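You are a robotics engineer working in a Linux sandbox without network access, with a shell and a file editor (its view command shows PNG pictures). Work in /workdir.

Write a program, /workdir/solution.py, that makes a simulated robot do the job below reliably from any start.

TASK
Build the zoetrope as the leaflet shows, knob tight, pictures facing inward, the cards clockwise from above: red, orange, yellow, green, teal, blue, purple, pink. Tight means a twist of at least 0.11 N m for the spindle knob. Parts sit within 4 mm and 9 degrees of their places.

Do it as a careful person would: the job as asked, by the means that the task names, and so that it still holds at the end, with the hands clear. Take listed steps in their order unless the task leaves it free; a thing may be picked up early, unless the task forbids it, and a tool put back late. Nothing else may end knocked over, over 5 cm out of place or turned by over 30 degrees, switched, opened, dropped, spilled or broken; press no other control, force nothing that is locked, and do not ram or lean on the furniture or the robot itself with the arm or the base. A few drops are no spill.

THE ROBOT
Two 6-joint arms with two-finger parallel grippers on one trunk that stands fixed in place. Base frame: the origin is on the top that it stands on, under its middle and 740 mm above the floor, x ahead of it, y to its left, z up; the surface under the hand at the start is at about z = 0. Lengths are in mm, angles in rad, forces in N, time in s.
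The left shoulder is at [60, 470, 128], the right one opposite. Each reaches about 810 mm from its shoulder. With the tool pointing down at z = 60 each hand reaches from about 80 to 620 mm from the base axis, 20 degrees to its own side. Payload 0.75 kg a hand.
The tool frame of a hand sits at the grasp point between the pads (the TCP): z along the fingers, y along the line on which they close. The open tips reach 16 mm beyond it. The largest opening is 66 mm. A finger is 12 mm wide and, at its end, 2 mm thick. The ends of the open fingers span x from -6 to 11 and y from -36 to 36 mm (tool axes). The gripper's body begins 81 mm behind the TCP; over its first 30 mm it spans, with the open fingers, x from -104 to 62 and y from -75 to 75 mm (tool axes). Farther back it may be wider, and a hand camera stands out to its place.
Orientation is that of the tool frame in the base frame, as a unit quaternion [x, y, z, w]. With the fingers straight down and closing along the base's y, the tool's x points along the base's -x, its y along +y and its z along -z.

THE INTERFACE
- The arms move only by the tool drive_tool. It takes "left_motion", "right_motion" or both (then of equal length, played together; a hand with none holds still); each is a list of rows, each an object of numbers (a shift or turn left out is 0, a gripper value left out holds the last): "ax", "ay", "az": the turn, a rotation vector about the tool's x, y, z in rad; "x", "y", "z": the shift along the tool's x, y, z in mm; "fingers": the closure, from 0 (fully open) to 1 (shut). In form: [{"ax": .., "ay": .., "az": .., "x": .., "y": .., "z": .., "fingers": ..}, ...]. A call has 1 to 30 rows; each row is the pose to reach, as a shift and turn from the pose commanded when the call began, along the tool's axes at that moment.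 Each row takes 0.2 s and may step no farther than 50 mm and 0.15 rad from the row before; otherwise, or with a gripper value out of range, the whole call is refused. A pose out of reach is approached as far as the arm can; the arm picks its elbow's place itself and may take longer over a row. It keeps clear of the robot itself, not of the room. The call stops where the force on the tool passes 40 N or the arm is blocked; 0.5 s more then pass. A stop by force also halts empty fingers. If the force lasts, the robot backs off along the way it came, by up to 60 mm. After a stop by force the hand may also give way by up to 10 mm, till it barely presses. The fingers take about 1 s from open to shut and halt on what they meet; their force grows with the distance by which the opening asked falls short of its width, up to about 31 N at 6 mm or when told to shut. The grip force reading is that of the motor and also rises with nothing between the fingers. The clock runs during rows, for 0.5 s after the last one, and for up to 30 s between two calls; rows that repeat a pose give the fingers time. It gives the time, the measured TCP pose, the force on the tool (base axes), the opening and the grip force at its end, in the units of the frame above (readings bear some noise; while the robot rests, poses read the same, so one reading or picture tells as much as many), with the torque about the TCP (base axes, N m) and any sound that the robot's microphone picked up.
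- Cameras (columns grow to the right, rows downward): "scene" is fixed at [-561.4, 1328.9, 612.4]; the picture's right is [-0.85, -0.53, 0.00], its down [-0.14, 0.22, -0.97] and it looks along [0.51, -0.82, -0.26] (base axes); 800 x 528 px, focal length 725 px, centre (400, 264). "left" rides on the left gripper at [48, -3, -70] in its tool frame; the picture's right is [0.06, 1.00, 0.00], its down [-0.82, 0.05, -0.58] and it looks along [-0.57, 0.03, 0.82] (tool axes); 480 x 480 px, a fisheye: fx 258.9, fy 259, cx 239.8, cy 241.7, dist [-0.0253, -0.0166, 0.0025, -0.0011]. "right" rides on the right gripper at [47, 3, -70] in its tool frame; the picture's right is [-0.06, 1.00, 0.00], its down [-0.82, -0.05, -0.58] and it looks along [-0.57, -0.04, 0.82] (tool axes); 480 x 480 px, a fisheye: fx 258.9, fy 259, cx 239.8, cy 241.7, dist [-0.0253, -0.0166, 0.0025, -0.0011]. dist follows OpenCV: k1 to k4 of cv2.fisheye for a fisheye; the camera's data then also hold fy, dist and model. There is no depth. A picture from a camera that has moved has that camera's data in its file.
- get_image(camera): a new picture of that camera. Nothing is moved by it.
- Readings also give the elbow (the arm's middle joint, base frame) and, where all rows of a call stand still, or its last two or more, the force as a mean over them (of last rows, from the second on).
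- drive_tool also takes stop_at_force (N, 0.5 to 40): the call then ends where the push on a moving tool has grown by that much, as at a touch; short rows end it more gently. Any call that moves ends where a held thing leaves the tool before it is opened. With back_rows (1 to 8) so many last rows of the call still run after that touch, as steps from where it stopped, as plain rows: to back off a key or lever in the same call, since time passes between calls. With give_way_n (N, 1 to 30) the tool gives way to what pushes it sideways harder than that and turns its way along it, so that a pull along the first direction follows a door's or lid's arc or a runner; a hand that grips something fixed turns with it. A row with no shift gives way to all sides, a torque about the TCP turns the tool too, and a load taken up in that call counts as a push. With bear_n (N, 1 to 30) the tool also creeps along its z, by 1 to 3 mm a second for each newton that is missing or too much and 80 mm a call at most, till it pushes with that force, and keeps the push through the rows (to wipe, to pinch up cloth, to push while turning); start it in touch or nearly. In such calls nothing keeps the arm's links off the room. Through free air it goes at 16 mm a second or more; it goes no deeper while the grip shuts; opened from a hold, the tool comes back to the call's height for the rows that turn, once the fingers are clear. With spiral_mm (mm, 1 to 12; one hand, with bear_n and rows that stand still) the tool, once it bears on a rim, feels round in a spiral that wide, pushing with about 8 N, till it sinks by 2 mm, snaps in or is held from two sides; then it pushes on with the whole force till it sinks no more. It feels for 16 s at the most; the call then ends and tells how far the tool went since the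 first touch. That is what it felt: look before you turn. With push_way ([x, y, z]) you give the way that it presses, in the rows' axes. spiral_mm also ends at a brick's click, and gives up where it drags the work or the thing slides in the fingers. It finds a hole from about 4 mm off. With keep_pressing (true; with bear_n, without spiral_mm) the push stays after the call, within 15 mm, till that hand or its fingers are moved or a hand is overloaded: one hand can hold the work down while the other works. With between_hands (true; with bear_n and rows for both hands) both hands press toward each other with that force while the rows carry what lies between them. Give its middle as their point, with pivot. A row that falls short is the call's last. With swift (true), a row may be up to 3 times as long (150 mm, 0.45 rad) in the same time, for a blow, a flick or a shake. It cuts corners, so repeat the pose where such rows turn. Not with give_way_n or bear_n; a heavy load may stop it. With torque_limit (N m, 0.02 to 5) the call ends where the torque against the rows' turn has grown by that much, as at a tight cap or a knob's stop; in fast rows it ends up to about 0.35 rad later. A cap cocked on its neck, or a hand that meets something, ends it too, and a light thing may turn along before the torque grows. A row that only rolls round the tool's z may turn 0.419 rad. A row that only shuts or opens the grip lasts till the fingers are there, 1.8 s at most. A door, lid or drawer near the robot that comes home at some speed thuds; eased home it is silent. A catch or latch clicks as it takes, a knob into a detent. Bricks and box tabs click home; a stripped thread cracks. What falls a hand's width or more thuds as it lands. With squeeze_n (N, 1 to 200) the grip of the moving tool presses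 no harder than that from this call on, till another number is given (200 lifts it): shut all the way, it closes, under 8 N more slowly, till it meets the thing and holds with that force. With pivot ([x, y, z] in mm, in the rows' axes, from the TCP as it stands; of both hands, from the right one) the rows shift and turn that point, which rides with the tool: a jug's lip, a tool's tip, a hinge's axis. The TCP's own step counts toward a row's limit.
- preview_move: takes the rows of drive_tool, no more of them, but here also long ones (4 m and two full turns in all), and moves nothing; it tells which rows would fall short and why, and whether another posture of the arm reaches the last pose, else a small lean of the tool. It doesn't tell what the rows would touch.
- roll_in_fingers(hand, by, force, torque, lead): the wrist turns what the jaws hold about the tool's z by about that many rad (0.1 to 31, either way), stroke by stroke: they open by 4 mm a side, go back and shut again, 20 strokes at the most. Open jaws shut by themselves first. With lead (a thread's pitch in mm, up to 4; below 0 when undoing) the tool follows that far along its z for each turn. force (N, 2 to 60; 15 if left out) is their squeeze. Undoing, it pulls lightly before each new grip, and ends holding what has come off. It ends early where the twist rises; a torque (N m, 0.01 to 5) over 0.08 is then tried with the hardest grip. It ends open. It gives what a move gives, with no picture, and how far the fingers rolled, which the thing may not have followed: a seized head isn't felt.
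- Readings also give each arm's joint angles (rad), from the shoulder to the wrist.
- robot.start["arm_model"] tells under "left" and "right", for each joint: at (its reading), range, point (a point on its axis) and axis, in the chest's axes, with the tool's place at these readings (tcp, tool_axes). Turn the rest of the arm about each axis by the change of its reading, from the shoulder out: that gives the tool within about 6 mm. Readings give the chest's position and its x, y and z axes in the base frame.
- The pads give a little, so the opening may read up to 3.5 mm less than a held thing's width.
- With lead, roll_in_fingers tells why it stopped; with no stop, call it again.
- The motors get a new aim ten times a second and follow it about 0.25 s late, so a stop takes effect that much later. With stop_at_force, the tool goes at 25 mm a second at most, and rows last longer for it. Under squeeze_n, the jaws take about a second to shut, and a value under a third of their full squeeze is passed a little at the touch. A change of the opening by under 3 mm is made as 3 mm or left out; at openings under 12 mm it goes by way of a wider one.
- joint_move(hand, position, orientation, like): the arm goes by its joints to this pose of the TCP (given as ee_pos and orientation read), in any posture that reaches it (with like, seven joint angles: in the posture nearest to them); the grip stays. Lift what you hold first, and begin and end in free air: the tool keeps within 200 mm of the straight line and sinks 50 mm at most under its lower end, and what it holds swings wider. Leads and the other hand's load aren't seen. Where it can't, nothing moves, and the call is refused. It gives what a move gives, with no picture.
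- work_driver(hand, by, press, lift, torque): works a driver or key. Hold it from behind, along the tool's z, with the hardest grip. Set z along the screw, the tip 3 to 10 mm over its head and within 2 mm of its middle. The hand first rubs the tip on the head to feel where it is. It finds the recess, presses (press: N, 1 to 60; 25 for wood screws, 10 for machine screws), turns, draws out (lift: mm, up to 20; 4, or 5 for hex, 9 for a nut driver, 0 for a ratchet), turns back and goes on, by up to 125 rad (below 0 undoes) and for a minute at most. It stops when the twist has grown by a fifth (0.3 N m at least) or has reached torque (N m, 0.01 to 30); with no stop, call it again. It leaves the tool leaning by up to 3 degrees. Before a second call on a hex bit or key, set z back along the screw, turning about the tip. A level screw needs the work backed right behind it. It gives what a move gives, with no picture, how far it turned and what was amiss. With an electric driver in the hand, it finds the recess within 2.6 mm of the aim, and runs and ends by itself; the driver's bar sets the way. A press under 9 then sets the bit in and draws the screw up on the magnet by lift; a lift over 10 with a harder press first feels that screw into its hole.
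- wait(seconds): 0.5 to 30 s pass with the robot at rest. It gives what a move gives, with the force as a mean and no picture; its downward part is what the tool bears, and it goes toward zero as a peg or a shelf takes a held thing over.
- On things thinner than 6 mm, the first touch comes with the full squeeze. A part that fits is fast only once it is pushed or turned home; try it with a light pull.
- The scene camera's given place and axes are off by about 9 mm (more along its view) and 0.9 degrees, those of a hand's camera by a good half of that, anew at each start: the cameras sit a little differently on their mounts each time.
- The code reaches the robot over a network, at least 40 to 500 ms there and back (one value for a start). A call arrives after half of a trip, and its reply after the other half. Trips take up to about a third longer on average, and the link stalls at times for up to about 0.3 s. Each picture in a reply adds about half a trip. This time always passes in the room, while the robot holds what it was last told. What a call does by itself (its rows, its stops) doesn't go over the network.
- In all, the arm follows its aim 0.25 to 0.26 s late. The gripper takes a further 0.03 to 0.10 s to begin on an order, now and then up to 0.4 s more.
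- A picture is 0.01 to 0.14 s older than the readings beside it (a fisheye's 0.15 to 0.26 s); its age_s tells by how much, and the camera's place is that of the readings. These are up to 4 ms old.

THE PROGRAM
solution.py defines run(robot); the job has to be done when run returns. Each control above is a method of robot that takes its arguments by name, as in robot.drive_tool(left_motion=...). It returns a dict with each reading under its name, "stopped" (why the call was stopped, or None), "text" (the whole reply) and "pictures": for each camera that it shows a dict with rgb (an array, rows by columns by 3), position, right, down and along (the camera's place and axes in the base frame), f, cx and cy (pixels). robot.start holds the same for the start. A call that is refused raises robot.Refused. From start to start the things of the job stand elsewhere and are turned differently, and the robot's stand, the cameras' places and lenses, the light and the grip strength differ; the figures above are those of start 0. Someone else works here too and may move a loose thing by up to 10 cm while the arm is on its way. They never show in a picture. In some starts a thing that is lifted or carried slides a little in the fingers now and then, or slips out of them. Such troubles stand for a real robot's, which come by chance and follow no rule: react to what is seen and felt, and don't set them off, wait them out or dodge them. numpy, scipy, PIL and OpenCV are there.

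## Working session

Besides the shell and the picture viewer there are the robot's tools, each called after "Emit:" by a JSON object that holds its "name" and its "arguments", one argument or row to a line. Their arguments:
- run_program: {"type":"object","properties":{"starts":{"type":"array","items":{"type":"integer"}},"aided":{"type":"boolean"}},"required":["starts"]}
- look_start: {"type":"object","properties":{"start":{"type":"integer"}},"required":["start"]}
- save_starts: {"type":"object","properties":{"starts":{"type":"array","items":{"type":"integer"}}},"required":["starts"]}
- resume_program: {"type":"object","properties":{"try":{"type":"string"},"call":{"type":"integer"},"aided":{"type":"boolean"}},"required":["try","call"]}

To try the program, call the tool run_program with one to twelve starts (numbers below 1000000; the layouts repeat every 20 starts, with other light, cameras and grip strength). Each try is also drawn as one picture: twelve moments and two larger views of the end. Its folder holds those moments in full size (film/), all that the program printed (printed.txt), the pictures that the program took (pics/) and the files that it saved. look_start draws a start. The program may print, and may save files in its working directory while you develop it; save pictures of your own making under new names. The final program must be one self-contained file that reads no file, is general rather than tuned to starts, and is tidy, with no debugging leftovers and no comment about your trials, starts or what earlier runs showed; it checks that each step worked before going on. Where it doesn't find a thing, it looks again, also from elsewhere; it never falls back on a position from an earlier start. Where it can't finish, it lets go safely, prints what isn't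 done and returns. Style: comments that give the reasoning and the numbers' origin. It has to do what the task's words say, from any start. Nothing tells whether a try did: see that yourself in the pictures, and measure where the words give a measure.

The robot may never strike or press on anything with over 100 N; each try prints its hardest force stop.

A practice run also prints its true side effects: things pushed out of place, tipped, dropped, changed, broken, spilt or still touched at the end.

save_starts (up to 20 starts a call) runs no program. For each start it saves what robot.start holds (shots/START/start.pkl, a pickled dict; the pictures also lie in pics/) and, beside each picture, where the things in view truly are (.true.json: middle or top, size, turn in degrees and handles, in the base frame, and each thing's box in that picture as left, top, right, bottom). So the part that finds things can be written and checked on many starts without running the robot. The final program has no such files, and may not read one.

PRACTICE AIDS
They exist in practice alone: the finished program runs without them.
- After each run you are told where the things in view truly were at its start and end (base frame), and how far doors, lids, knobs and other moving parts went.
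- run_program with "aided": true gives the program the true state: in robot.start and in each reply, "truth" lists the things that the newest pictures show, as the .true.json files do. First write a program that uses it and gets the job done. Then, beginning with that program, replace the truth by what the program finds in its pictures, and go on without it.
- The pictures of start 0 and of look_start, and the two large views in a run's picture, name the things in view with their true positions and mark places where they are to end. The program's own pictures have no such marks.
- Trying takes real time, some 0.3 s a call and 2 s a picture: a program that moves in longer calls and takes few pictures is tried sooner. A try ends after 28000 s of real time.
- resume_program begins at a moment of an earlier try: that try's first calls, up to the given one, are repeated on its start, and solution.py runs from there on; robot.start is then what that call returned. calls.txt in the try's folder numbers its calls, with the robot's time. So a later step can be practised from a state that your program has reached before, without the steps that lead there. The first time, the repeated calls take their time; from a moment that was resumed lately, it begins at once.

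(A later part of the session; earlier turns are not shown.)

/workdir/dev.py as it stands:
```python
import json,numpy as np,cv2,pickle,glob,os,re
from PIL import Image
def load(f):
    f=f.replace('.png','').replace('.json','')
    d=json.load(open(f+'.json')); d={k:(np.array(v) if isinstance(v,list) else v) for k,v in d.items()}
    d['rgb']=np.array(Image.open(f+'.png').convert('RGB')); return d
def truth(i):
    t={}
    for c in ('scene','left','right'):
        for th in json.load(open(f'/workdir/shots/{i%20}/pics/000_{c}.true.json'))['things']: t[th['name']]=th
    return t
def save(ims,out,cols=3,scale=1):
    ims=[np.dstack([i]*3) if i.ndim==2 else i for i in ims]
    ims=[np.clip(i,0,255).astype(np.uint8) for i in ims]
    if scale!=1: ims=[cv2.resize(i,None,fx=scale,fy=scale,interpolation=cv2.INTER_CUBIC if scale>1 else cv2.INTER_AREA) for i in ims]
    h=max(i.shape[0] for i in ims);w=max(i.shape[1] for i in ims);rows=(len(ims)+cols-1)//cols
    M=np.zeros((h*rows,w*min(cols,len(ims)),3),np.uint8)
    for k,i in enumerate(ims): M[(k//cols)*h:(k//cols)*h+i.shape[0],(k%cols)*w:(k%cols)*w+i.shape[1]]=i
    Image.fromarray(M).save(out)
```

View /workdir/v/a.png

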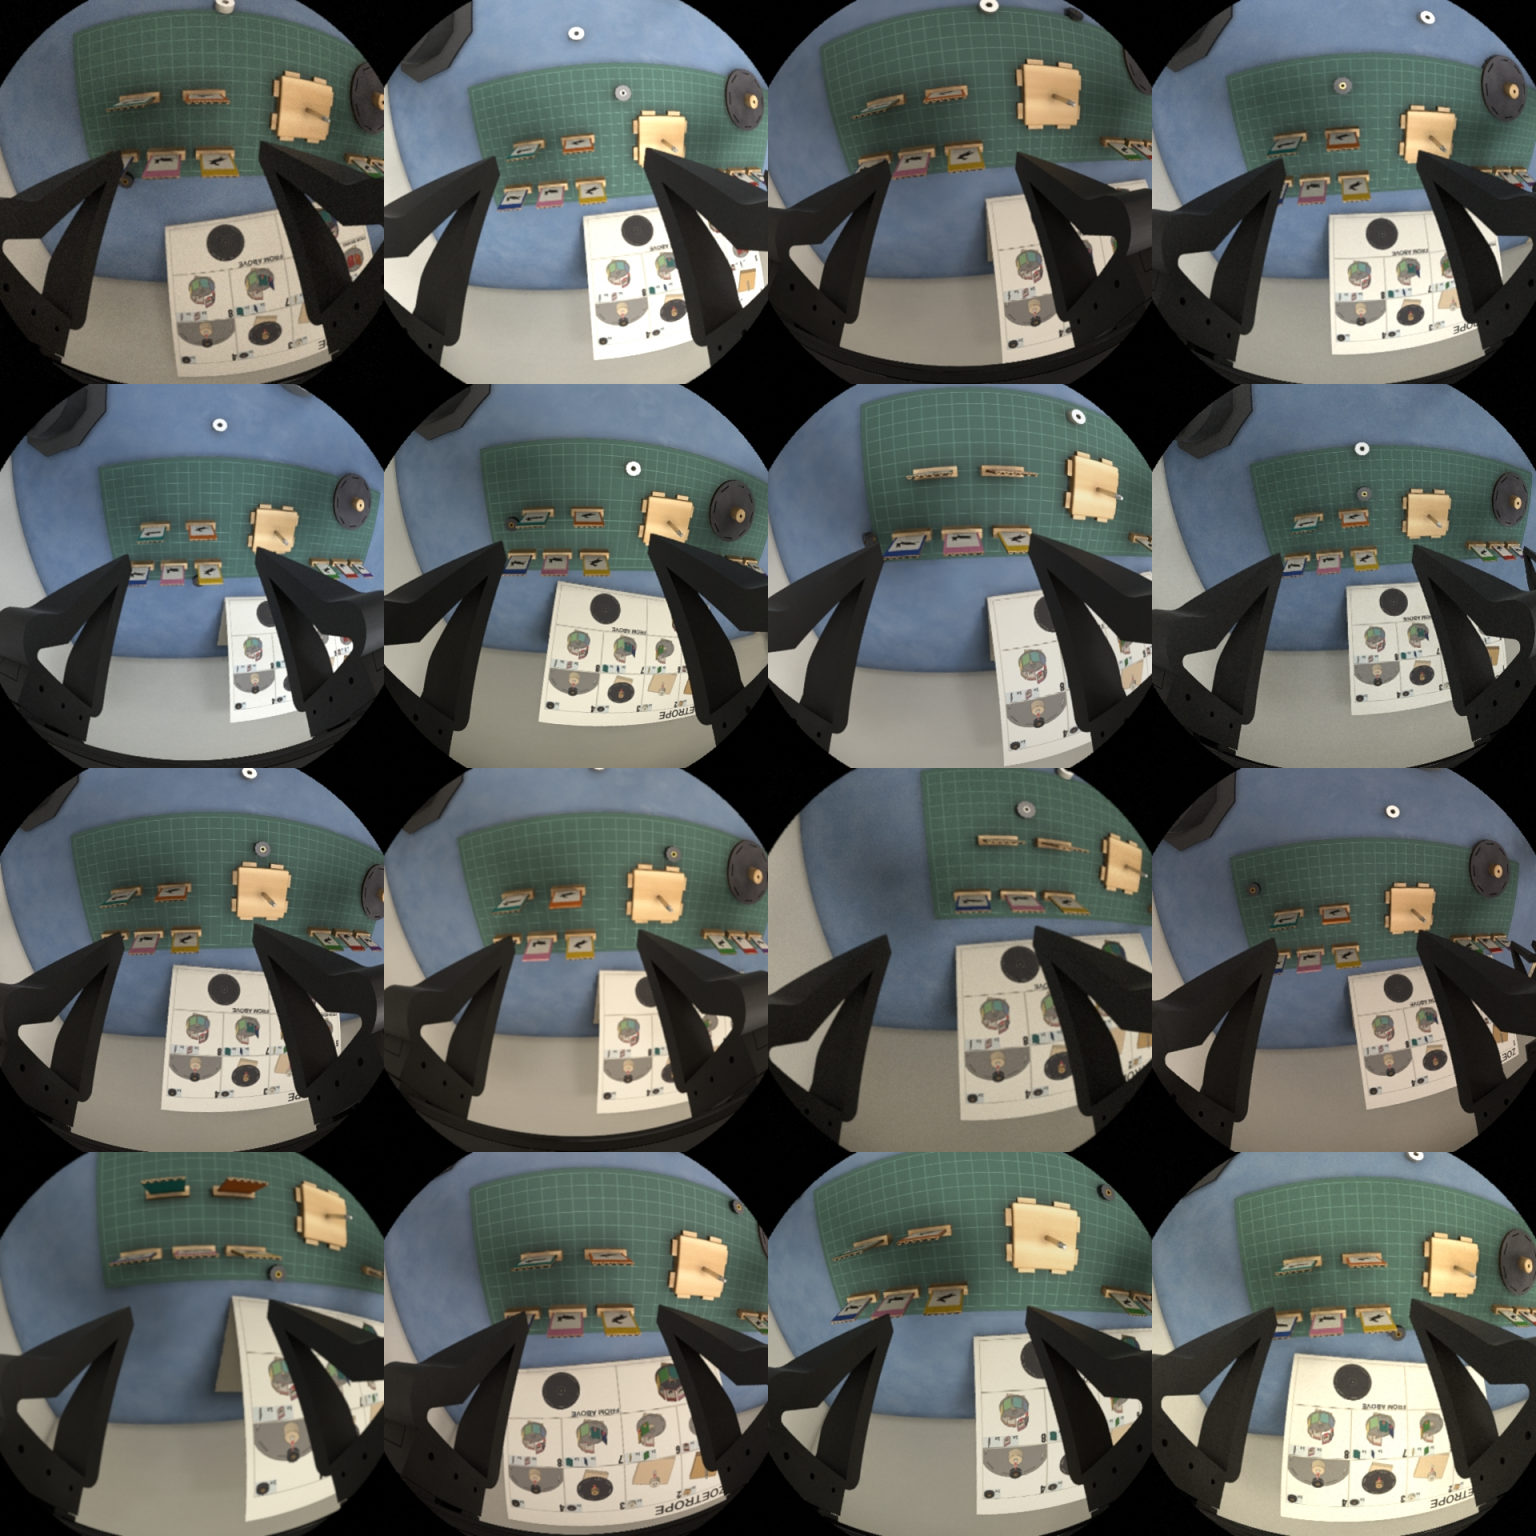

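```bash
cd /workdir; cat > vis0.py <<'E'
import numpy as np, cv2
from scipy.spatial.transform import Rotation as Rot
from scipy import ndimage as ndi
from scipy.optimize import least_squares
def rot(v): return Rot.from_rotvec(v).as_matrix()
class Lens:
    def __init__(s,p):
        s.f=np.array([p['f'],p['fy']],float); s.c=np.array([p['cx'],p['cy']],float); s.k=np.array(p['dist'],float)
    def bend(s,t):
        t2=t*t; k=s.k
        return t*(1+t2*(k[0]+t2*(k[1]+t2*(k[2]+t2*k[3]))))
    def pixels(s,X):
        r=np.hypot(X[...,0],X[...,1])+1e-12
        t=np.minimum(np.arctan2(r,X[...,2]),1.45)
        return X[...,:2]*(s.bend(t)/r)[...,None]*s.f+s.c
    def rays(s,uv):
        m=(np.asarray(uv,float)-s.c)/s.f; d=np.hypot(m[...,0],m[...,1])+1e-12
        tt=np.linspace(0,1.45,600); t=np.interp(d,s.bend(tt),tt)
        return np.concatenate([m*(np.sin(t)/d)[...,None],np.cos(t)[...,None]],-1)
def ridges(rgb,sig=1.2):
    f=rgb.astype(np.float32)
    b=cv2.GaussianBlur(f,(0,0),1.5)
    R,G,B=b[...,0],b[...,1],b[...,2]
    green=(G>1.12*R)&(G>1.02*B)&(G>25)&(B>0.85*R)
    green=cv2.erode(cv2.morphologyEx(green.astype(np.uint8),cv2.MORPH_CLOSE,np.ones((3,3))),np.ones((5,5)))>0
    L=np.log(f.mean(2)+8)
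    g=lambda o:ndi.gaussian_filter(L,sig,order=o)
    gx,gy,gxx,gyy,gxy=g((0,1)),g((1,0)),g((0,2)),g((2,0)),g((1,1))
    root=np.hypot((gxx-gyy)/2,gxy); lo=(gxx+gyy)/2-root; hi=(gxx+gyy)/2+root
    a=0.5*np.arctan2(2*gxy,gxx-gyy)+np.pi/2
    nx,ny=np.cos(a),np.sin(a)
    t=-(gx*nx+gy*ny)/np.minimum(lo,-1e-9)
    ok=green&(lo<-0.008)&(np.abs(t*nx)<=.55)&(np.abs(t*ny)<=.55)&(np.abs(hi)<-.4*lo)
    v,u=np.nonzero(ok)
    return np.c_[u+(t*nx)[ok],v+(t*ny)[ok]],np.c_[nx[ok],ny[ok]],-lo[ok],green
def gridfit(p,R0=None,p0=None,origin=(348,-49),z0=7.,free=False):
    L=Lens(p)
    if R0 is None: R0=np.c_[p['right'],p['down'],p['along']]; p0=np.array(p['position'],float)
    R0=Rot.from_matrix(R0).as_matrix()
    uv,n,w,green=ridges(p['rgb'])
    r=L.rays(uv); tg=L.rays(uv+np.c_[-n[:,1],n[:,0]])-r
    N=np.cross(r,tg); N/=np.linalg.norm(N,axis=1)[:,None]
    R=R0
    for s in (.15,.1,.07,.05,.04,.03,.03,.03):
        Nw=N@R.T; fam=(np.abs(Nw[:,1])<np.abs(Nw[:,0])).astype(int) # the axis along the line
        e=Nw[np.arange(len(N)),fam]; J=np.cross(Nw,np.eye(3)[fam])
        W=1/(1+(e/s)**2)**2
        R=rot(-np.linalg.solve(J.T@(J*W[:,None])+np.eye(3)*.5,J.T@(W*e)))@R
    keep=np.abs(e)<.15
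    d=r@R.T; keep&=d[:,2]<-.4
    uv,n,w,r,d,fam=uv[keep],n[keep],w[keep],r[keep],d[keep],fam[keep]
    ax=1-fam; i=np.arange(len(ax))
    s=d[i,ax]/-d[:,2]
    hs=p0[2]-z0+np.arange(-35,35,.5)
    ph=np.exp(2j*np.pi*hs[:,None]*s/20)
    S=np.stack([ph[:,ax==a].sum(1) for a in(0,1)],1)
    k=np.abs(S).sum(1).argmax()
    pos=np.r_[origin-np.angle(S[k])*20/2/np.pi,hs[k]+z0]
    pos[:2]+=np.round((p0[:2]-pos[:2])/20)*20
    org=np.array(origin,float)[ax]
    def hit(r,R,pos):
        d=r@R.T; return (pos+d*((z0-pos[2])/d[:,2])[:,None])[i,ax]
    r2=L.rays(uv+n)
    for sc in (1.5,1,.7,.5,.5):
        c=hit(r,R,pos); mm=np.abs(hit(r2,R,pos)-c)
        e=((c-org+10)%20-10)/mm
        J=np.stack([(hit(r,rot(v[:3])@R,pos+v[3:])-c)/1e-4/mm for v in np.eye(6)*1e-4],1)
        W=1/(1+(e/sc)**2)**2
        H=J.T@(J*W[:,None])
        x=-np.linalg.solve(H,J.T@(W*e))
        R=rot(x[:3])@R; pos=pos+x[3:]
    out=dict(R=R,p=pos,e=e,uv=uv,n=len(e),inl=(np.abs(e)<.7).mean(),sd=np.sqrt((W*e*e).sum()/W.sum()),cov=np.linalg.inv(H),dR=Rot.from_matrix(R@R0.T).as_rotvec(degrees=True),dp=pos-p0,L=L,green=green)
    if free:
        c=hit(r,R,pos); line=np.round((c-org)/20)*20+org; ok=np.abs(e)<1.5
        def res(x):
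            q=dict(p); q['f']=p['f']*(1+x[6]); q['fy']=p['fy']*(1+x[6]); q['cx']=p['cx']+x[7]; q['cy']=p['cy']+x[8]
            return ((hit(Lens(q).rays(uv),rot(x[:3])@R,pos+x[3:6])-line)/mm)[ok]
        o=least_squares(res,np.zeros(9),loss='cauchy',f_scale=.3,x_scale=[.01]*3+[1]*3+[.01,1,1])
        out['free']=o.x
    return out
def proj(g,X): return g['L'].pixels((np.asarray(X,float)-g['p'])@g['R'])
E
cat > t1.py <<'E'
from dev import *; from vis0 import *
import time
np.set_printoptions(precision=2,suppress=True,linewidth=200)
ims=[]
for i in range(20):
    T=truth(i); o=T['zoetrope kit board']['centre'][:2]
    for h in('left','right'):
        p=load(f'shots/{i}/pics/000_{h}'); t=time.time()
        g=gridfit(p,origin=o,free=True)
        print(i,h,g['n'],round(g['inl'],2),round(g['sd'],2),g['dR'],g['dp'],g['free'][6]*100,g['free'][7:],round(time.time()-t,2))
        if i in(0,4,16):
            im=cv2.resize(p['rgb'],None,fx=1.5,fy=1.5)
            for q,e in zip(g['uv'],g['e']): im[int(q[1]*1.5+.5),int(q[0]*1.5+.5)]=(255,255,0) if abs(e)<.7 else (255,0,0)
            for X in [[o[0]+a,o[1]+b,7] for a in(-130,130) for b in(-340,340)]+[[o[0]+10,o[1],83]]:
                cv2.circle(im,tuple((proj(g,X)*1.5+.25).round().astype(int).tolist()),3,(255,0,255),1)
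            ims.append(im[:450])
save(ims,'v/a.png',2)
E
python3 t1.py
```

```text
0 left 5081 0.98 0.16 [-1.17  2.81 -1.26] [ 8.55 19.61  6.95] 0.1033247565104477 [0.79 0.63] 0.1
0 right 3386 0.9 0.21 [2.01 2.05 2.61] [  0.02 -10.55   1.25] 0.27984306423689514 [1.16 0.96] 0.05
1 left 2720 0.9 0.21 [ 1.25  3.63 -1.36] [11.13  0.61  3.41] -0.1268990826966425 [-0.09  0.31] 0.05
1 right 5100 0.99 0.16 [-1.57 -0.18  1.9 ] [ 10.29 -10.12  -8.95] -0.12906503240797235 [0.84 0.43] 0.07
2 left 4404 0.95 0.19 [-3.3   1.02 -1.95] [-2.08 10.53 -5.34] 0.14187271822483394 [0.68 1.17] 0.06
2 right 4374 0.98 0.16 [ 1.52 -2.42 -1.36] [-1.83 -3.45 -3.39] -0.0745713146078593 [1.33 0.4 ] 0.06
3 left 5131 0.93 0.17 [ 0.33 -1.87 -0.64] [14.24  7.53 -7.26] 0.27621809265457786 [1.1 0.8] 0.07
3 right 3942 0.66 0.26 [-1.29 -2.    0.07] [ -3.6  -23.58   3.71] -0.05452343989967109 [1.95 0.76] 0.07
4 left 4222 0.29 0.35 [ 7.2  -0.72  1.03] [-3.53 -9.13 30.12] -3.1049299242905346 [-0.49 -9.88] 0.13
4 right 3717 0.9 0.19 [0.33 0.85 1.47] [  6.89 -13.37   3.07] -0.10214802858645013 [1.23 0.57] 0.06
5 left 4850 0.4 0.35 [ 2.64  0.88 -0.52] [ 4.69 11.44  3.18] -2.680106582486019 [-5.19 -1.22] 0.12
5 right 3171 0.33 0.35 [-5.18  4.66 -2.67] [  6.8    2.96 -10.92] 8.602506331863163 [ 5.42 28.8 ] 0.11
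6 left 4591 0.98 0.17 [-1.77  2.23 -4.77] [ 1.41 -2.62  2.35] 0.024700729475704845 [-0.16  0.48] 0.06
6 right 5015 0.34 0.35 [-2.7  -2.3  -2.29] [ 6.67  2.01 14.5 ] 0.24169665970563275 [0.81 0.91] 0.1
7 left 4433 0.23 0.39 [ 6.05 -0.49  3.02] [ -2.04  -4.66 -16.34] 0.40377761214353936 [-0.29  9.23] 0.1
7 right 3303 0.3 0.36 [-4.28 -1.25 -0.56] [-7.03  4.18 -8.48] 7.473487859660474 [ 5.34 25.62] 0.1
8 left 3745 0.98 0.16 [ 2.17 -5.94  0.1 ] [-4.67 22.26 -7.67] 0.35258097953821627 [0.98 1.05] 0.06
8 right 3034 0.52 0.31 [-1.33  0.89  1.73] [-10.02  -8.74   4.13] 3.3066643811000653 [2.4  9.42] 0.07
9 left 4294 0.46 0.31 [ 0.03 -2.14 -0.39] [  0.77  19.23 -13.74] 0.17914743822955445 [1.06 1.22] 0.07
9 right 3483 0.98 0.18 [-0.43 -1.16  2.91] [ 4.53  9.22 -5.91] 0.4051651857655442 [1.97 2.34] 0.06
10 left 4221 0.43 0.32 [ 3.14 -0.27  0.56] [11.73  4.63  3.05] 5.955211466744611 [-0.53 19.19] 0.1
10 right 4804 0.99 0.16 [1.33 3.05 0.83] [  7.33 -12.92  -3.22] -0.31358400039560996 [1.27 0.06] 0.06
11 left 4044 0.4 0.34 [-2.04 -2.46 -3.89] [ 3.65 -2.36  6.61] -3.9844916935674872 [ -7.14 -11.76] 0.1
11 right 2612 0.37 0.38 [-3.86 -0.34 -1.9 ] [-3.27  4.25 -8.48] 6.936829075552244 [ 9.64 28.95] 0.08
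12 left 4201 0.95 0.18 [-1.33  2.73  0.33] [17.29 13.39  7.57] 0.039832990953727096 [0.08 1.06] 0.07
12 right 4111 0.53 0.31 [-2.37 -1.17  0.55] [ -7.02 -16.02  -3.22] 0.4294148368707066 [1.21 1.58] 0.07
13 left 3700 0.53 0.31 [ 2.34 -0.64  0.51] [-1.84 10.8  -0.06] 0.21586867331247359 [0.43 1.1 ] 0.06
13 right 3717 0.42 0.34 [-4.83 -1.11 -0.31] [-0.68 -3.59 -4.62] 4.304127944601926 [ 2.39 16.93] 0.08
14 left 4340 0.28 0.37 [-0.19 -0.95 -1.4 ] [ -8.77  10.64 -14.16] 5.08234926783528 [-2.13 15.36] 0.16
14 right 2715 0.92 0.19 [-2.62 -1.07 -0.32] [ 0.62 33.61 -7.34] -0.8174344864269805 [ 1.96 -0.96] 0.05
15 left 4503 0.96 0.17 [-0.39  1.42 -0.67] [ 1.89 15.98 -0.23] -0.061228334174275 [0.12 0.42] 0.06
15 right 2816 0.33 0.34 [-3.18  1.23 -0.14] [  4.9  -12.03   2.02] 0.06478440376978852 [17.54 -1.72] 0.14
16 left 4960 0.98 0.17 [-2.69  3.73 -0.62] [ 1.15 20.34  2.31] 0.29690460022955983 [0.9  1.57] 0.07
16 right 3375 0.98 0.18 [2.4  3.68 1.08] [4.3  0.08 5.66] -0.17629423428975458 [1.21 0.01] 0.06
17 left 3654 0.94 0.19 [ 3.23 -0.66 -1.37] [ 5.75 -5.22 -6.14] -0.193331040423003 [0.16 0.04] 0.05
17 right 4514 0.98 0.16 [-0.84  0.54  0.31] [  1.11 -20.59   4.58] -0.2148484388592833 [1.65 0.45] 0.07
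18 left 3715 0.97 0.17 [ 1.86 -2.47  1.06] [-0.85 30.26 -2.68] -0.09847940433129215 [0.37 1.01] 0.06
18 right 5272 0.86 0.19 [-2.99 -4.   -1.32] [  0.46 -22.33  -2.52] -0.017481504591955483 [1.03 0.48] 0.08
19 left 4112 0.46 0.3 [ 3.19 -1.69  1.3 ] [-5.34 -5.96 12.36] -3.529725452466447 [ -0.42 -12.97] 0.3
19 right 3819 0.35 0.37 [-3.62  3.06 -0.02] [  6.16 -22.13  -1.01] 2.1798567906140365 [0.75 7.73] 0.09
```

View /workdir/v/a.png

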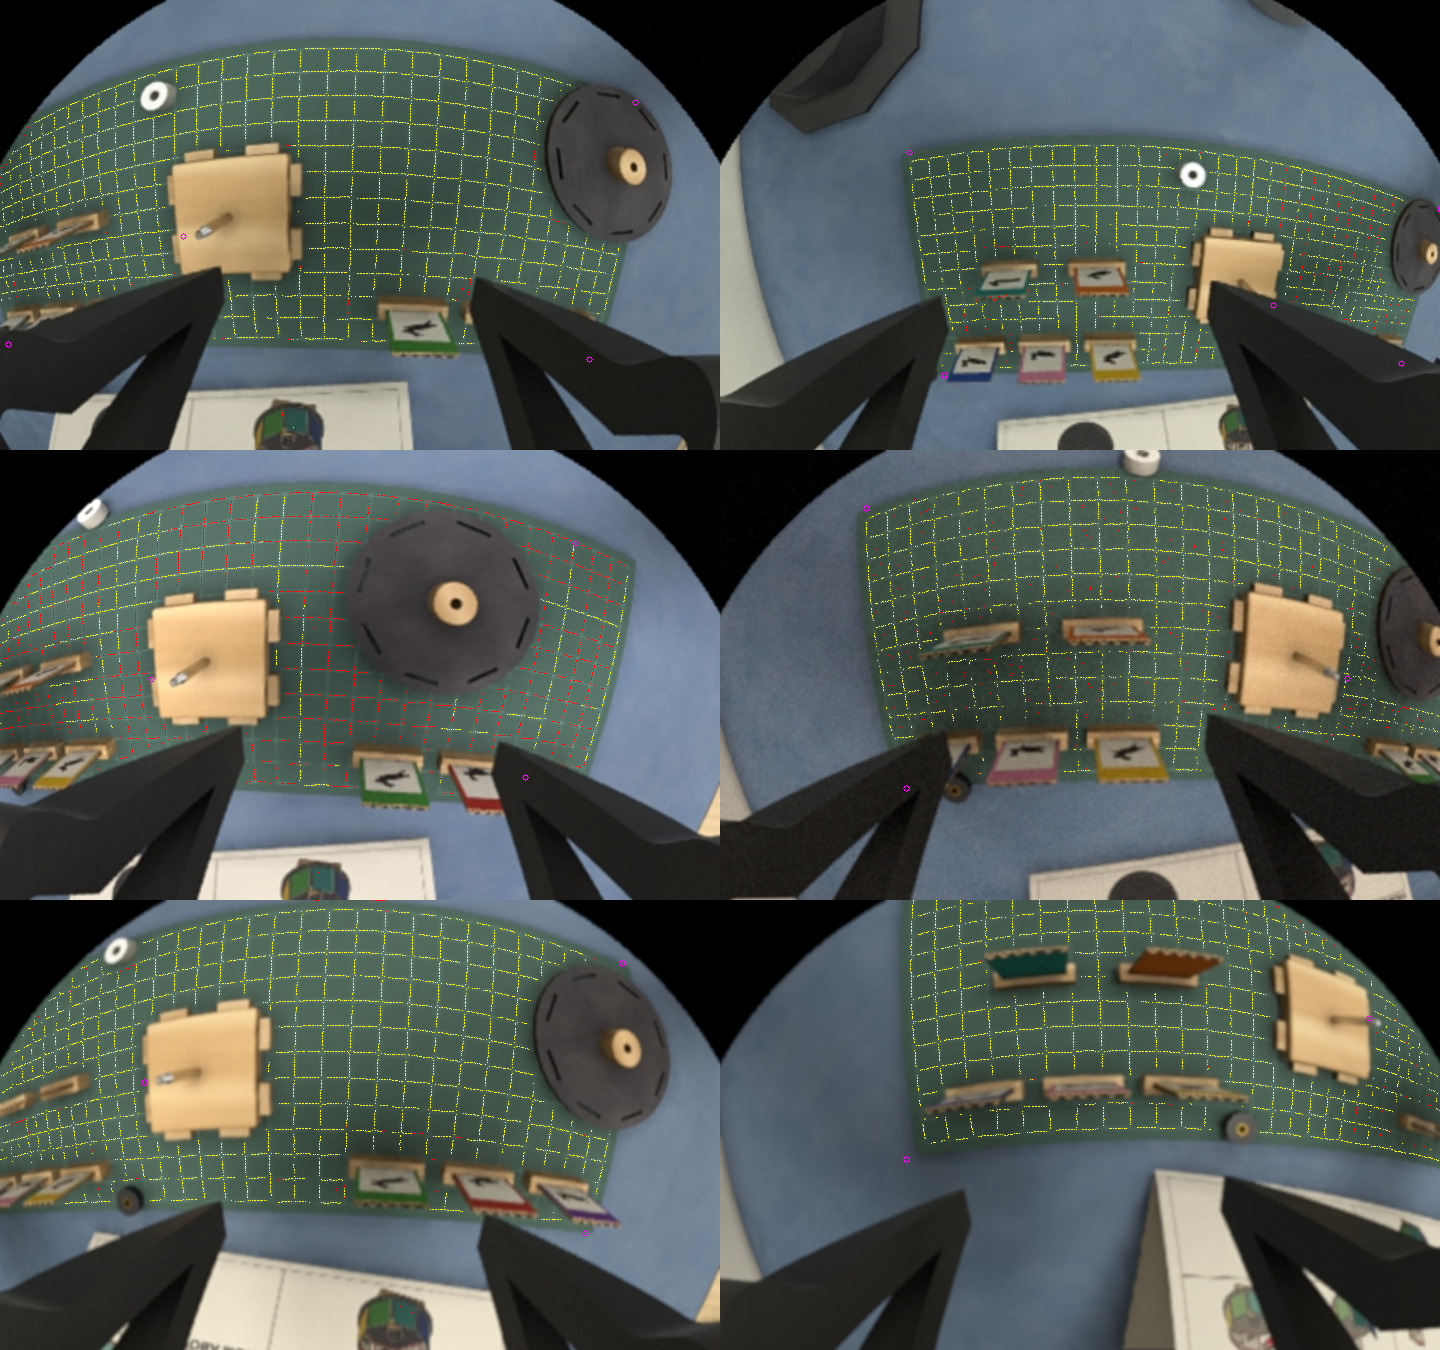

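```bash
cd /workdir; python3 - <<'E'
s=open('vis0.py').read()
a=s.index("def gridfit"); b=s.index("def proj")
new='''def gridfit(p,R0=None,p0=None,origin=(348,-39),z0=7.,free=False):
    L=Lens(p)
    if R0 is None: R0=np.c_[p['right'],p['down'],p['along']]; p0=np.array(p['position'],float)
    R0=Rot.from_matrix(R0).as_matrix()
    uv,n,w,green=ridges(p['rgb'])
    r=L.rays(uv); r2=L.rays(uv+n); tg=L.rays(uv+np.c_[-n[:,1],n[:,0]])-r
    N=np.cross(r,tg); N/=np.linalg.norm(N,axis=1)[:,None]
    R=R0
    for s in (.15,.1,.07,.05,.05,.05):
        Nw=N@R.T; fam=(np.abs(Nw[:,1])<np.abs(Nw[:,0])).astype(int) # the axis along the line
        e=Nw[np.arange(len(N)),fam]; J=np.cross(Nw,np.eye(3)[fam])
        W=1/(1+(e/s)**2)**2
        R=rot(-np.linalg.solve(J.T@(J*W[:,None])+np.eye(3)*3,J.T@(W*e)+3*Rot.from_matrix(R@R0.T).as_rotvec()))@R
    d=r@R.T; keep=(np.abs(e)<.2)&(d[:,2]<-.35)
    uv,r,r2,d,ax=uv[keep],r[keep],r2[keep],d[keep],1-fam[keep]
    i=np.arange(len(ax))
    flat=d[:,:2]/-d[:,2:]; h0=p0[2]-z0
    org=np.array(origin,float)[ax]; E=np.eye(3)[ax]
    hs=h0+np.arange(-30,30,1.)
    seeds=[]
    for k in np.linspace(0,len(ax)-1,16).astype(int):
        near=np.linalg.norm(flat-flat[k],axis=1)*h0<45
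        S=np.stack([np.exp(2j*np.pi*hs[:,None]*(flat[near&(ax==a),a]-flat[k,a])/20).sum(1) for a in(0,1)],1)
        q=np.abs(S).prod(1); j=q.argmax()
        seeds.append((q[j],k,hs[j],np.angle(S[j])*20/2/np.pi))
    seeds.sort(key=lambda s:-s[0]); R1=R; best=None
    for _,k,h,ph in seeds[:4]:
        R=R1; pos=np.r_[origin-ph-h*flat[k],h+z0]; pos[:2]+=np.round((p0[:2]-pos[:2])/20)*20
        dist=np.linalg.norm(flat-flat[k],axis=1)*h0
        for rad,sc in ((45,2),(45,1),(65,1),(90,1),(130,1),(190,1),(280,1),(900,.7),(900,.5),(900,.5)):
            d=r@R.T; t=(z0-pos[2])/d[:,2]; c=pos[ax]+d[i,ax]*t
            d2=r2@R.T; mm=np.abs(pos[ax]+d2[i,ax]*(z0-pos[2])/d2[:,2]-c)+1e-6
            G=E.copy(); G[:,2]=-d[i,ax]/d[:,2]
            J=np.c_[np.cross(d*t[:,None],G),G]/mm[:,None]
            e=((c-org+10)%20-10)/mm
            W=(dist<rad)/(1+(e/sc)**2)**2
            H=J.T@(J*W[:,None])+np.diag([2e3]*3+[.01]*3)
            x=-np.linalg.solve(H,J.T@(W*e))
            R=rot(x[:3])@R; pos=pos+x[3:]
        inl=(np.abs(e)<.7).mean()
        if best is None or inl>best[0]: best=(inl,R,pos,e,W,H,mm)
        if inl>.85:break
    inl,R,pos,e,W,H,mm=best
    pos[:2]+=np.round((p0[:2]-pos[:2])/20)*20
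    def hit(r,R,pos):
        d=r@R.T; return (pos+d*((z0-pos[2])/d[:,2])[:,None])[i,ax]
    out=dict(R=R,p=pos,e=e,uv=uv,n=len(e),inl=inl,sd=np.sqrt((W*e*e).sum()/W.sum()),cov=np.linalg.inv(H),dR=Rot.from_matrix(R@R0.T).as_rotvec(degrees=True),dp=pos-p0,L=L,green=green,ax=ax,mm=mm)
    c=hit(r,R,pos); line=np.round((c-org)/20)*20+org; ok=np.abs(e)<1.; out['line']=line; out['c']=c
    if free:
        def res(x):
            q=dict(p); q['f']=p['f']*(1+x[6]); q['fy']=p['fy']*(1+x[6]); q['cx']=p['cx']+x[7]; q['cy']=p['cy']+x[8]
            return ((hit(Lens(q).rays(uv),rot(x[:3])@R,pos+x[3:6])-line)/mm)[ok]
        o=least_squares(res,np.zeros(9),loss='cauchy',f_scale=.3,x_scale=[.01]*3+[1]*3+[.01,1,1])
        out['free']=o.x
    return out
'''
open('vis0.py','w').write(s[:a]+new+s[b:])
E
cat > t1.py <<'E'
from dev import *; from vis0 import *
import time
np.set_printoptions(precision=2,suppress=True,linewidth=200)
G=[]
for i in range(20):
    T=truth(i); o=np.array(T['zoetrope kit board']['centre'][:2])
    for h in('left','right'):
        p=load(f'shots/{i}/pics/000_{h}'); t=time.time()
        g=gridfit(p,origin=o+[0,10],free=True)
        ok=abs(g['e'])<.5
        ext=[(g['line'][ok&(g['ax']==a)]-o[a]) for a in(0,1)]
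        ext=[[k for k in np.unique(x) if (x==k).sum()>25] for x in ext]
        print(i,h,g['n'],round(g['inl'],2),round(g['sd'],2),g['dR'],g['dp'],round(g['free'][6]*100,2),g['free'][7:],round(time.time()-t,2),[(int(min(x)),int(max(x))) for x in ext])
E
python3 t1.py
```

```text
0 left 5249 0.98 0.16 [-1.18  2.8  -1.26] [8.49 9.66 6.94] 0.11 [0.77 0.63] 0.07 [(-120, 120), (-230, 330)]
0 right 3578 0.96 0.19 [2.16 2.13 2.63] [ 0.58 -1.56  1.38] 0.28 [1.24 1.  ] 0.05 [(-120, 120), (-330, 210)]
1 left 3150 0.89 0.22 [ 1.24  3.64 -1.37] [-8.79 -9.33  3.38] -0.12 [-0.13  0.33] 0.05 [(-140, 80), (-110, 310)]
1 right 5265 0.98 0.16 [-1.58 -0.17  1.9 ] [-9.7  -0.1  -8.95] -0.13 [0.85 0.43] 0.07 [(-140, 100), (-330, 150)]
2 left 4923 0.94 0.19 [-3.31  1.03 -1.95] [-2.01  0.56 -5.35] 0.14 [0.65 1.16] 0.07 [(-120, 120), (-150, 330)]
2 right 4575 0.98 0.16 [ 1.52 -2.42 -1.35] [-1.82  6.56 -3.37] -0.08 [1.33 0.41] 0.06 [(-120, 120), (-330, 190)]
3 left 5577 0.92 0.17 [ 0.32 -1.87 -0.64] [-5.74 -2.43 -7.28] 0.29 [1.09 0.82] 0.07 [(-120, 120), (-210, 330)]
3 right 4196 0.97 0.17 [-0.49 -2.12  0.06] [-4.28  1.69  3.39] -0.03 [1.52 0.66] 0.06 [(-120, 120), (-330, 190)]
4 left 4431 0.98 0.17 [-0.35  0.64  1.32] [ 1.81 -2.07  1.84] 0.03 [0.54 0.55] 0.06 [(-120, 120), (-210, 330)]
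4 right 4297 0.88 0.2 [0.33 0.88 1.46] [ 7.04 -3.38  3.07] -0.1 [1.28 0.64] 0.06 [(-120, 120), (-330, 70)]
5 left 5005 0.99 0.15 [-1.64  0.48 -0.69] [ 3.21  2.88 -2.01] 0.13 [0.26 0.57] 0.06 [(-120, 120), (-230, 330)]
5 right 3444 0.97 0.18 [ 0.96  5.09 -2.63] [ 8.99 -4.65  0.17] 0.49 [0.77 1.7 ] 0.06 [(-120, 120), (-330, 130)]
6 left 4777 0.97 0.18 [-1.77  2.24 -4.77] [1.46 7.38 2.36] 0.02 [-0.21  0.52] 0.06 [(-120, 120), (-210, 330)]
6 right 5265 0.98 0.17 [ 2.15 -0.31 -2.62] [-3.67  6.45  9.04] 0.18 [1.04 1.05] 0.07 [(-120, 120), (-330, 150)]
7 left 4964 0.91 0.18 [-0.54 -0.3   3.56] [ -1.26  -3.34 -10.83] -0.13 [0.81 0.15] 0.06 [(-120, 120), (-190, 330)]
7 right 3612 0.95 0.19 [ 1.82 -0.73 -0.47] [-4.52 -1.81  2.93] 0.29 [1.14 1.66] 0.06 [(-120, 120), (-330, 110)]
8 left 3915 0.97 0.17 [ 2.16 -5.94  0.1 ] [-4.64 -7.71 -7.67] 0.36 [0.95 1.08] 0.06 [(-120, 120), (-230, 330)]
8 right 3231 0.95 0.19 [2.02 0.53 2.11] [ 7.59 -1.93  6.8 ] 0.41 [0.11 1.36] 0.05 [(-100, 100), (-330, 130)]
9 left 4455 0.98 0.16 [-1.5 -1.9 -0.4] [  1.9   -2.85 -10.56] -0.05 [0.87 0.43] 0.06 [(-120, 120), (-210, 330)]
9 right 3611 0.97 0.18 [-0.39 -1.16  2.92] [ 4.49 -1.04 -5.92] 0.39 [1.99 2.32] 0.06 [(-120, 120), (-330, 110)]
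10 left 4532 0.97 0.18 [-1.31  0.69  0.55] [-3.56 -2.58  7.3 ] 0.15 [0.18 1.28] 0.06 [(-120, 120), (-210, 270)]
10 right 4959 0.98 0.16 [1.33 3.06 0.83] [ 7.37 -2.92 -3.21] -0.31 [1.29 0.06] 0.06 [(-120, 120), (-330, 150)]
11 left 4332 0.95 0.16 [ 2.52  0.46 -4.47] [-2.12  3.54  5.12] 0.16 [0.97 0.69] 0.06 [(-120, 120), (-190, 330)]
11 right 2999 0.94 0.2 [ 1.05 -0.65 -2.07] [-6.72  1.4   2.37] 0.58 [1.07 1.18] 0.05 [(-120, 120), (-330, 150)]
12 left 4530 0.94 0.18 [-1.39  2.78  0.33] [-2.45  3.7   7.54] 0.05 [0.05 1.09] 0.06 [(-120, 120), (-190, 270)]
12 right 4378 0.97 0.18 [-0.61 -0.58  0.58] [-3.48  3.28  0.95] 0.59 [0.59 1.8 ] 0.07 [(-120, 120), (-330, 230)]
13 left 3882 0.97 0.18 [ 1.6  -0.19  0.48] [0.4 4.8 1.6] -0.04 [0.82 0.13] 0.05 [(-120, 120), (-150, 330)]
13 right 3923 0.97 0.18 [-1.23 -2.44 -0.43] [-8.46  5.88  3.64] 0.25 [0.72 1.21] 0.05 [(-120, 120), (-330, 150)]
14 left 4509 0.98 0.17 [-4.17  0.87 -1.44] [ 0.23  1.1  -5.21] 0.11 [0.3  0.76] 0.05 [(-120, 120), (-230, 330)]
14 right 3118 0.91 0.19 [-2.68 -1.04 -0.32] [ 0.79  3.94 -7.28] -0.8 [ 1.93 -0.9 ] 0.05 [(-120, 120), (-330, -30)]
15 left 4807 0.96 0.17 [-0.4   1.43 -0.67] [ 1.9   6.07 -0.22] -0.06 [0.05 0.45] 0.06 [(-120, 120), (-190, 330)]
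15 right 3102 0.96 0.2 [5.62 2.04 0.  ] [-9.52 -1.22 -1.25] 0.77 [-0.47  1.62] 0.05 [(-120, 120), (-330, 310)]
16 left 5176 0.97 0.17 [-2.7   3.74 -0.62] [ 1.16 -9.61  2.3 ] 0.29 [0.88 1.56] 0.06 [(-120, 120), (-250, 310)]
16 right 3557 0.97 0.18 [2.39 3.68 1.08] [ 4.29 -9.89  5.68] -0.12 [1.21 0.15] 0.06 [(-80, 120), (-330, 110)]
17 left 4035 0.92 0.19 [ 3.22 -0.65 -1.38] [ 5.77  4.84 -6.13] -0.22 [ 0.13 -0.01] 0.06 [(-120, 120), (-110, 330)]
17 right 4696 0.98 0.17 [-0.84  0.55  0.31] [1.13 9.41 4.6 ] -0.22 [1.67 0.44] 0.06 [(-120, 120), (-310, 170)]
18 left 3876 0.97 0.18 [ 1.83 -2.48  1.06] [-0.94  0.39 -2.74] -0.1 [0.35 1.01] 0.06 [(-120, 120), (-70, 330)]
18 right 5478 0.98 0.16 [-2.85 -3.89 -1.32] [ 0.95  7.02 -2.93] -0.02 [1.07 0.49] 0.07 [(-120, 120), (-330, 190)]
19 left 4404 0.95 0.17 [ 0.38 -1.42  1.58] [-5.12 -3.05  1.39] 0.06 [0.82 0.48] 0.05 [(-120, 120), (-190, 330)]
19 right 4141 0.94 0.19 [ 1.77  2.57 -0.37] [ 3.97 -2.12  5.21] -0.08 [1.6  0.67] 0.05 [(-120, 120), (-330, 110)]
```

```bash
cd /workdir; cat > t2.py <<'E'
from dev import *; from vis0 import *
np.set_printoptions(precision=3,suppress=True,linewidth=200)
D=[]
for i in range(20):
    T=truth(i); o=np.array(T['zoetrope kit board']['centre'][:2])
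    for h in('left','right'):
        p=load(f'shots/{i}/pics/000_{h}')
        g=gridfit(p,origin=o+[0,10])
        ok=abs(g['e'])<.6
        D.append((p,g,ok,o,h))
def build(p,g,ok,o,x):
    q=dict(p); q['f']=p['f']*(1+x[6]); q['fy']=p['fy']*(1+x[7]); q['cx']=p['cx']+x[8]; q['cy']=p['cy']+x[9]; q['dist']=p['dist']+np.r_[x[10],x[11],0,0]
    r=Lens(q).rays(g['uv'][ok]); d=r@(rot(x[:3])@g['R']).T; pos=g['p']+x[3:6]; ax=g['ax'][ok]
    c=(pos+d*((7-pos[2])/d[:,2])[:,None])[np.arange(len(ax)),ax]
    ln=g['line'][ok]
    return (c-ln-(ax==0)*(ln-o[0])*x[12])/g['mm'][ok]
JJ=[]
for p,g,ok,o,h in D:
    e=build(p,g,ok,o,np.zeros(13)); J=np.stack([(build(p,g,ok,o,v)-e)/1e-5 for v in np.eye(13)*1e-5],1)
    A=J[:,:6]; P=lambda y:y-A@np.linalg.lstsq(A,y,rcond=None)[0]
    JJ.append((P(J[:,6:]),P(e)))
for sel in (slice(None),slice(0,None,2),slice(1,None,2)):
  for cols in ([0,1,2,3,4,5,6],[2,3],[6],[0,1,2,3]):
    J=np.vstack([a for a,b in JJ[sel]])[:,cols];e=np.hstack([b for a,b in JJ[sel]])
    x=-np.linalg.lstsq(J,e,rcond=None)[0]; print(cols,x*[[100,100,1,1,1,1,100][c] for c in cols],e.std(),(e+J@x).std())
for a in(0,1):
    ln=np.hstack([(g['line']-o[a])[ok&(g['ax']==a)] for p,g,ok,o,h in D]); e=np.hstack([(g['e']*g['mm'])[ok&(g['ax']==a)] for p,g,ok,o,h in D])
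    print([(int(k),round(float(e[ln==k].mean()),2)) for k in np.unique(ln) if (ln==k).sum()>200])
E
python3 t2.py
```

```text
[0, 1, 2, 3, 4, 5, 6] [-0.564 -0.805  0.763 -0.332 -0.     0.002 -0.023] 0.21362610875885074 0.20568557288096082
[2, 3] [0.691 0.439] 0.21362610875885074 0.21023311347638016
[6] [-0.142] 0.21362610875885074 0.21008837805262326
[0, 1, 2, 3] [-0.083 -0.223  0.723 -0.181] 0.21362610875885074 0.20774028961874802
[0, 1, 2, 3, 4, 5, 6] [-0.406 -0.713  0.846 -0.444 -0.002  0.003  0.097] 0.2125109809011433 0.20349232032724948
[2, 3] [0.483 0.428] 0.2125109809011433 0.20935123753410043
[6] [-0.113] 0.2125109809011433 0.20999754766839163
[0, 1, 2, 3] [-0.079 -0.219  0.754 -0.21 ] 0.2125109809011433 0.20681015698170027
[0, 1, 2, 3, 4, 5, 6] [-1.203 -1.291  0.349 -0.217  0.006  0.    -0.43 ] 0.21485148901694298 0.20730692452302413
[2, 3] [1.01  0.578] 0.21485148901694298 0.2106259572276228
[6] [-0.183] 0.21485148901694298 0.20973992143605621
[0, 1, 2, 3] [-0.084 -0.224  0.726 -0.14 ] 0.21485148901694298 0.2087322222978535
[(-140, 0.17), (-120, 0.14), (-100, 0.06), (-80, 0.04), (-60, 0.0), (-40, -0.06), (-20, -0.1), (0, -0.03), (20, 0.03), (40, 0.01), (60, -0.16), (80, -0.04), (100, -0.03), (120, -0.11)]
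[(-330, 0.04), (-310, 0.01), (-290, -0.16), (-270, -0.22), (-250, -0.2), (-230, -0.13), (-210, -0.18), (-190, -0.13), (-170, -0.07), (-150, -0.01), (-130, 0.17), (-110, 0.18), (-90, 0.19), (-70, -0.02), (-50, 0.1), (-30, 0.03), (-10, 0.05), (10, -0.05), (30, -0.01), (50, -0.12), (70, -0.11), (90, -0.29), (110, -0.09), (130, -0.13), (150, 0.07), (170, 0.17), (190, 0.23), (210, 0.28), (230, 0.24), (250, 0.21), (270, 0.22), (290, 0.15), (310, 0.03), (330, -0.18)]
```

```bash
cd /workdir; cat > t3.py <<'E'
from dev import *; from vis0 import *
ims=[]
def over(p,h,w,box=(100,160,380,330),S=3.4,gam=.55):
    Rc=np.c_[[.06,.998,0],[-.817,.05,-.574],[-.574,.035,.818]] if h=='left' else np.c_[[-.06,.998,0],[-.817,-.05,-.574],[-.574,-.035,.818]]
    Rc=Rot.from_matrix(Rc).as_matrix(); pc=np.array([48,-3,-70]) if h=='left' else np.array([47,3,-70])
    im=(255*(p['rgb'][box[1]:box[3],box[0]:box[2]]/255)**gam).astype(np.uint8); im=cv2.resize(im,None,fx=S,fy=S,interpolation=cv2.INTER_CUBIC)
    for X in [[x,s*w/2,z] for x in(-6,6) for s in(-1,1) for z in(16,0)]:
        u=Lens(p).pixels((np.array(X)-pc)@Rc); cv2.circle(im,tuple(((u-box[:2]+.5)*S).astype(int).tolist()),3,(255,0,0) if X[2] else (255,255,0),1)
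    return im
R='runs/003_start1/pics/'
ims=[over(load('shots/5/pics/000_right'),'right',66),over(load('shots/10/pics/000_right'),'right',66),over(load(R+'009_left'),'left',33),over(load(R+'011_left'),'left',0)]
save(ims,'v/a.png',2)
E
python3 t3.py
```

```text
(no output)
```

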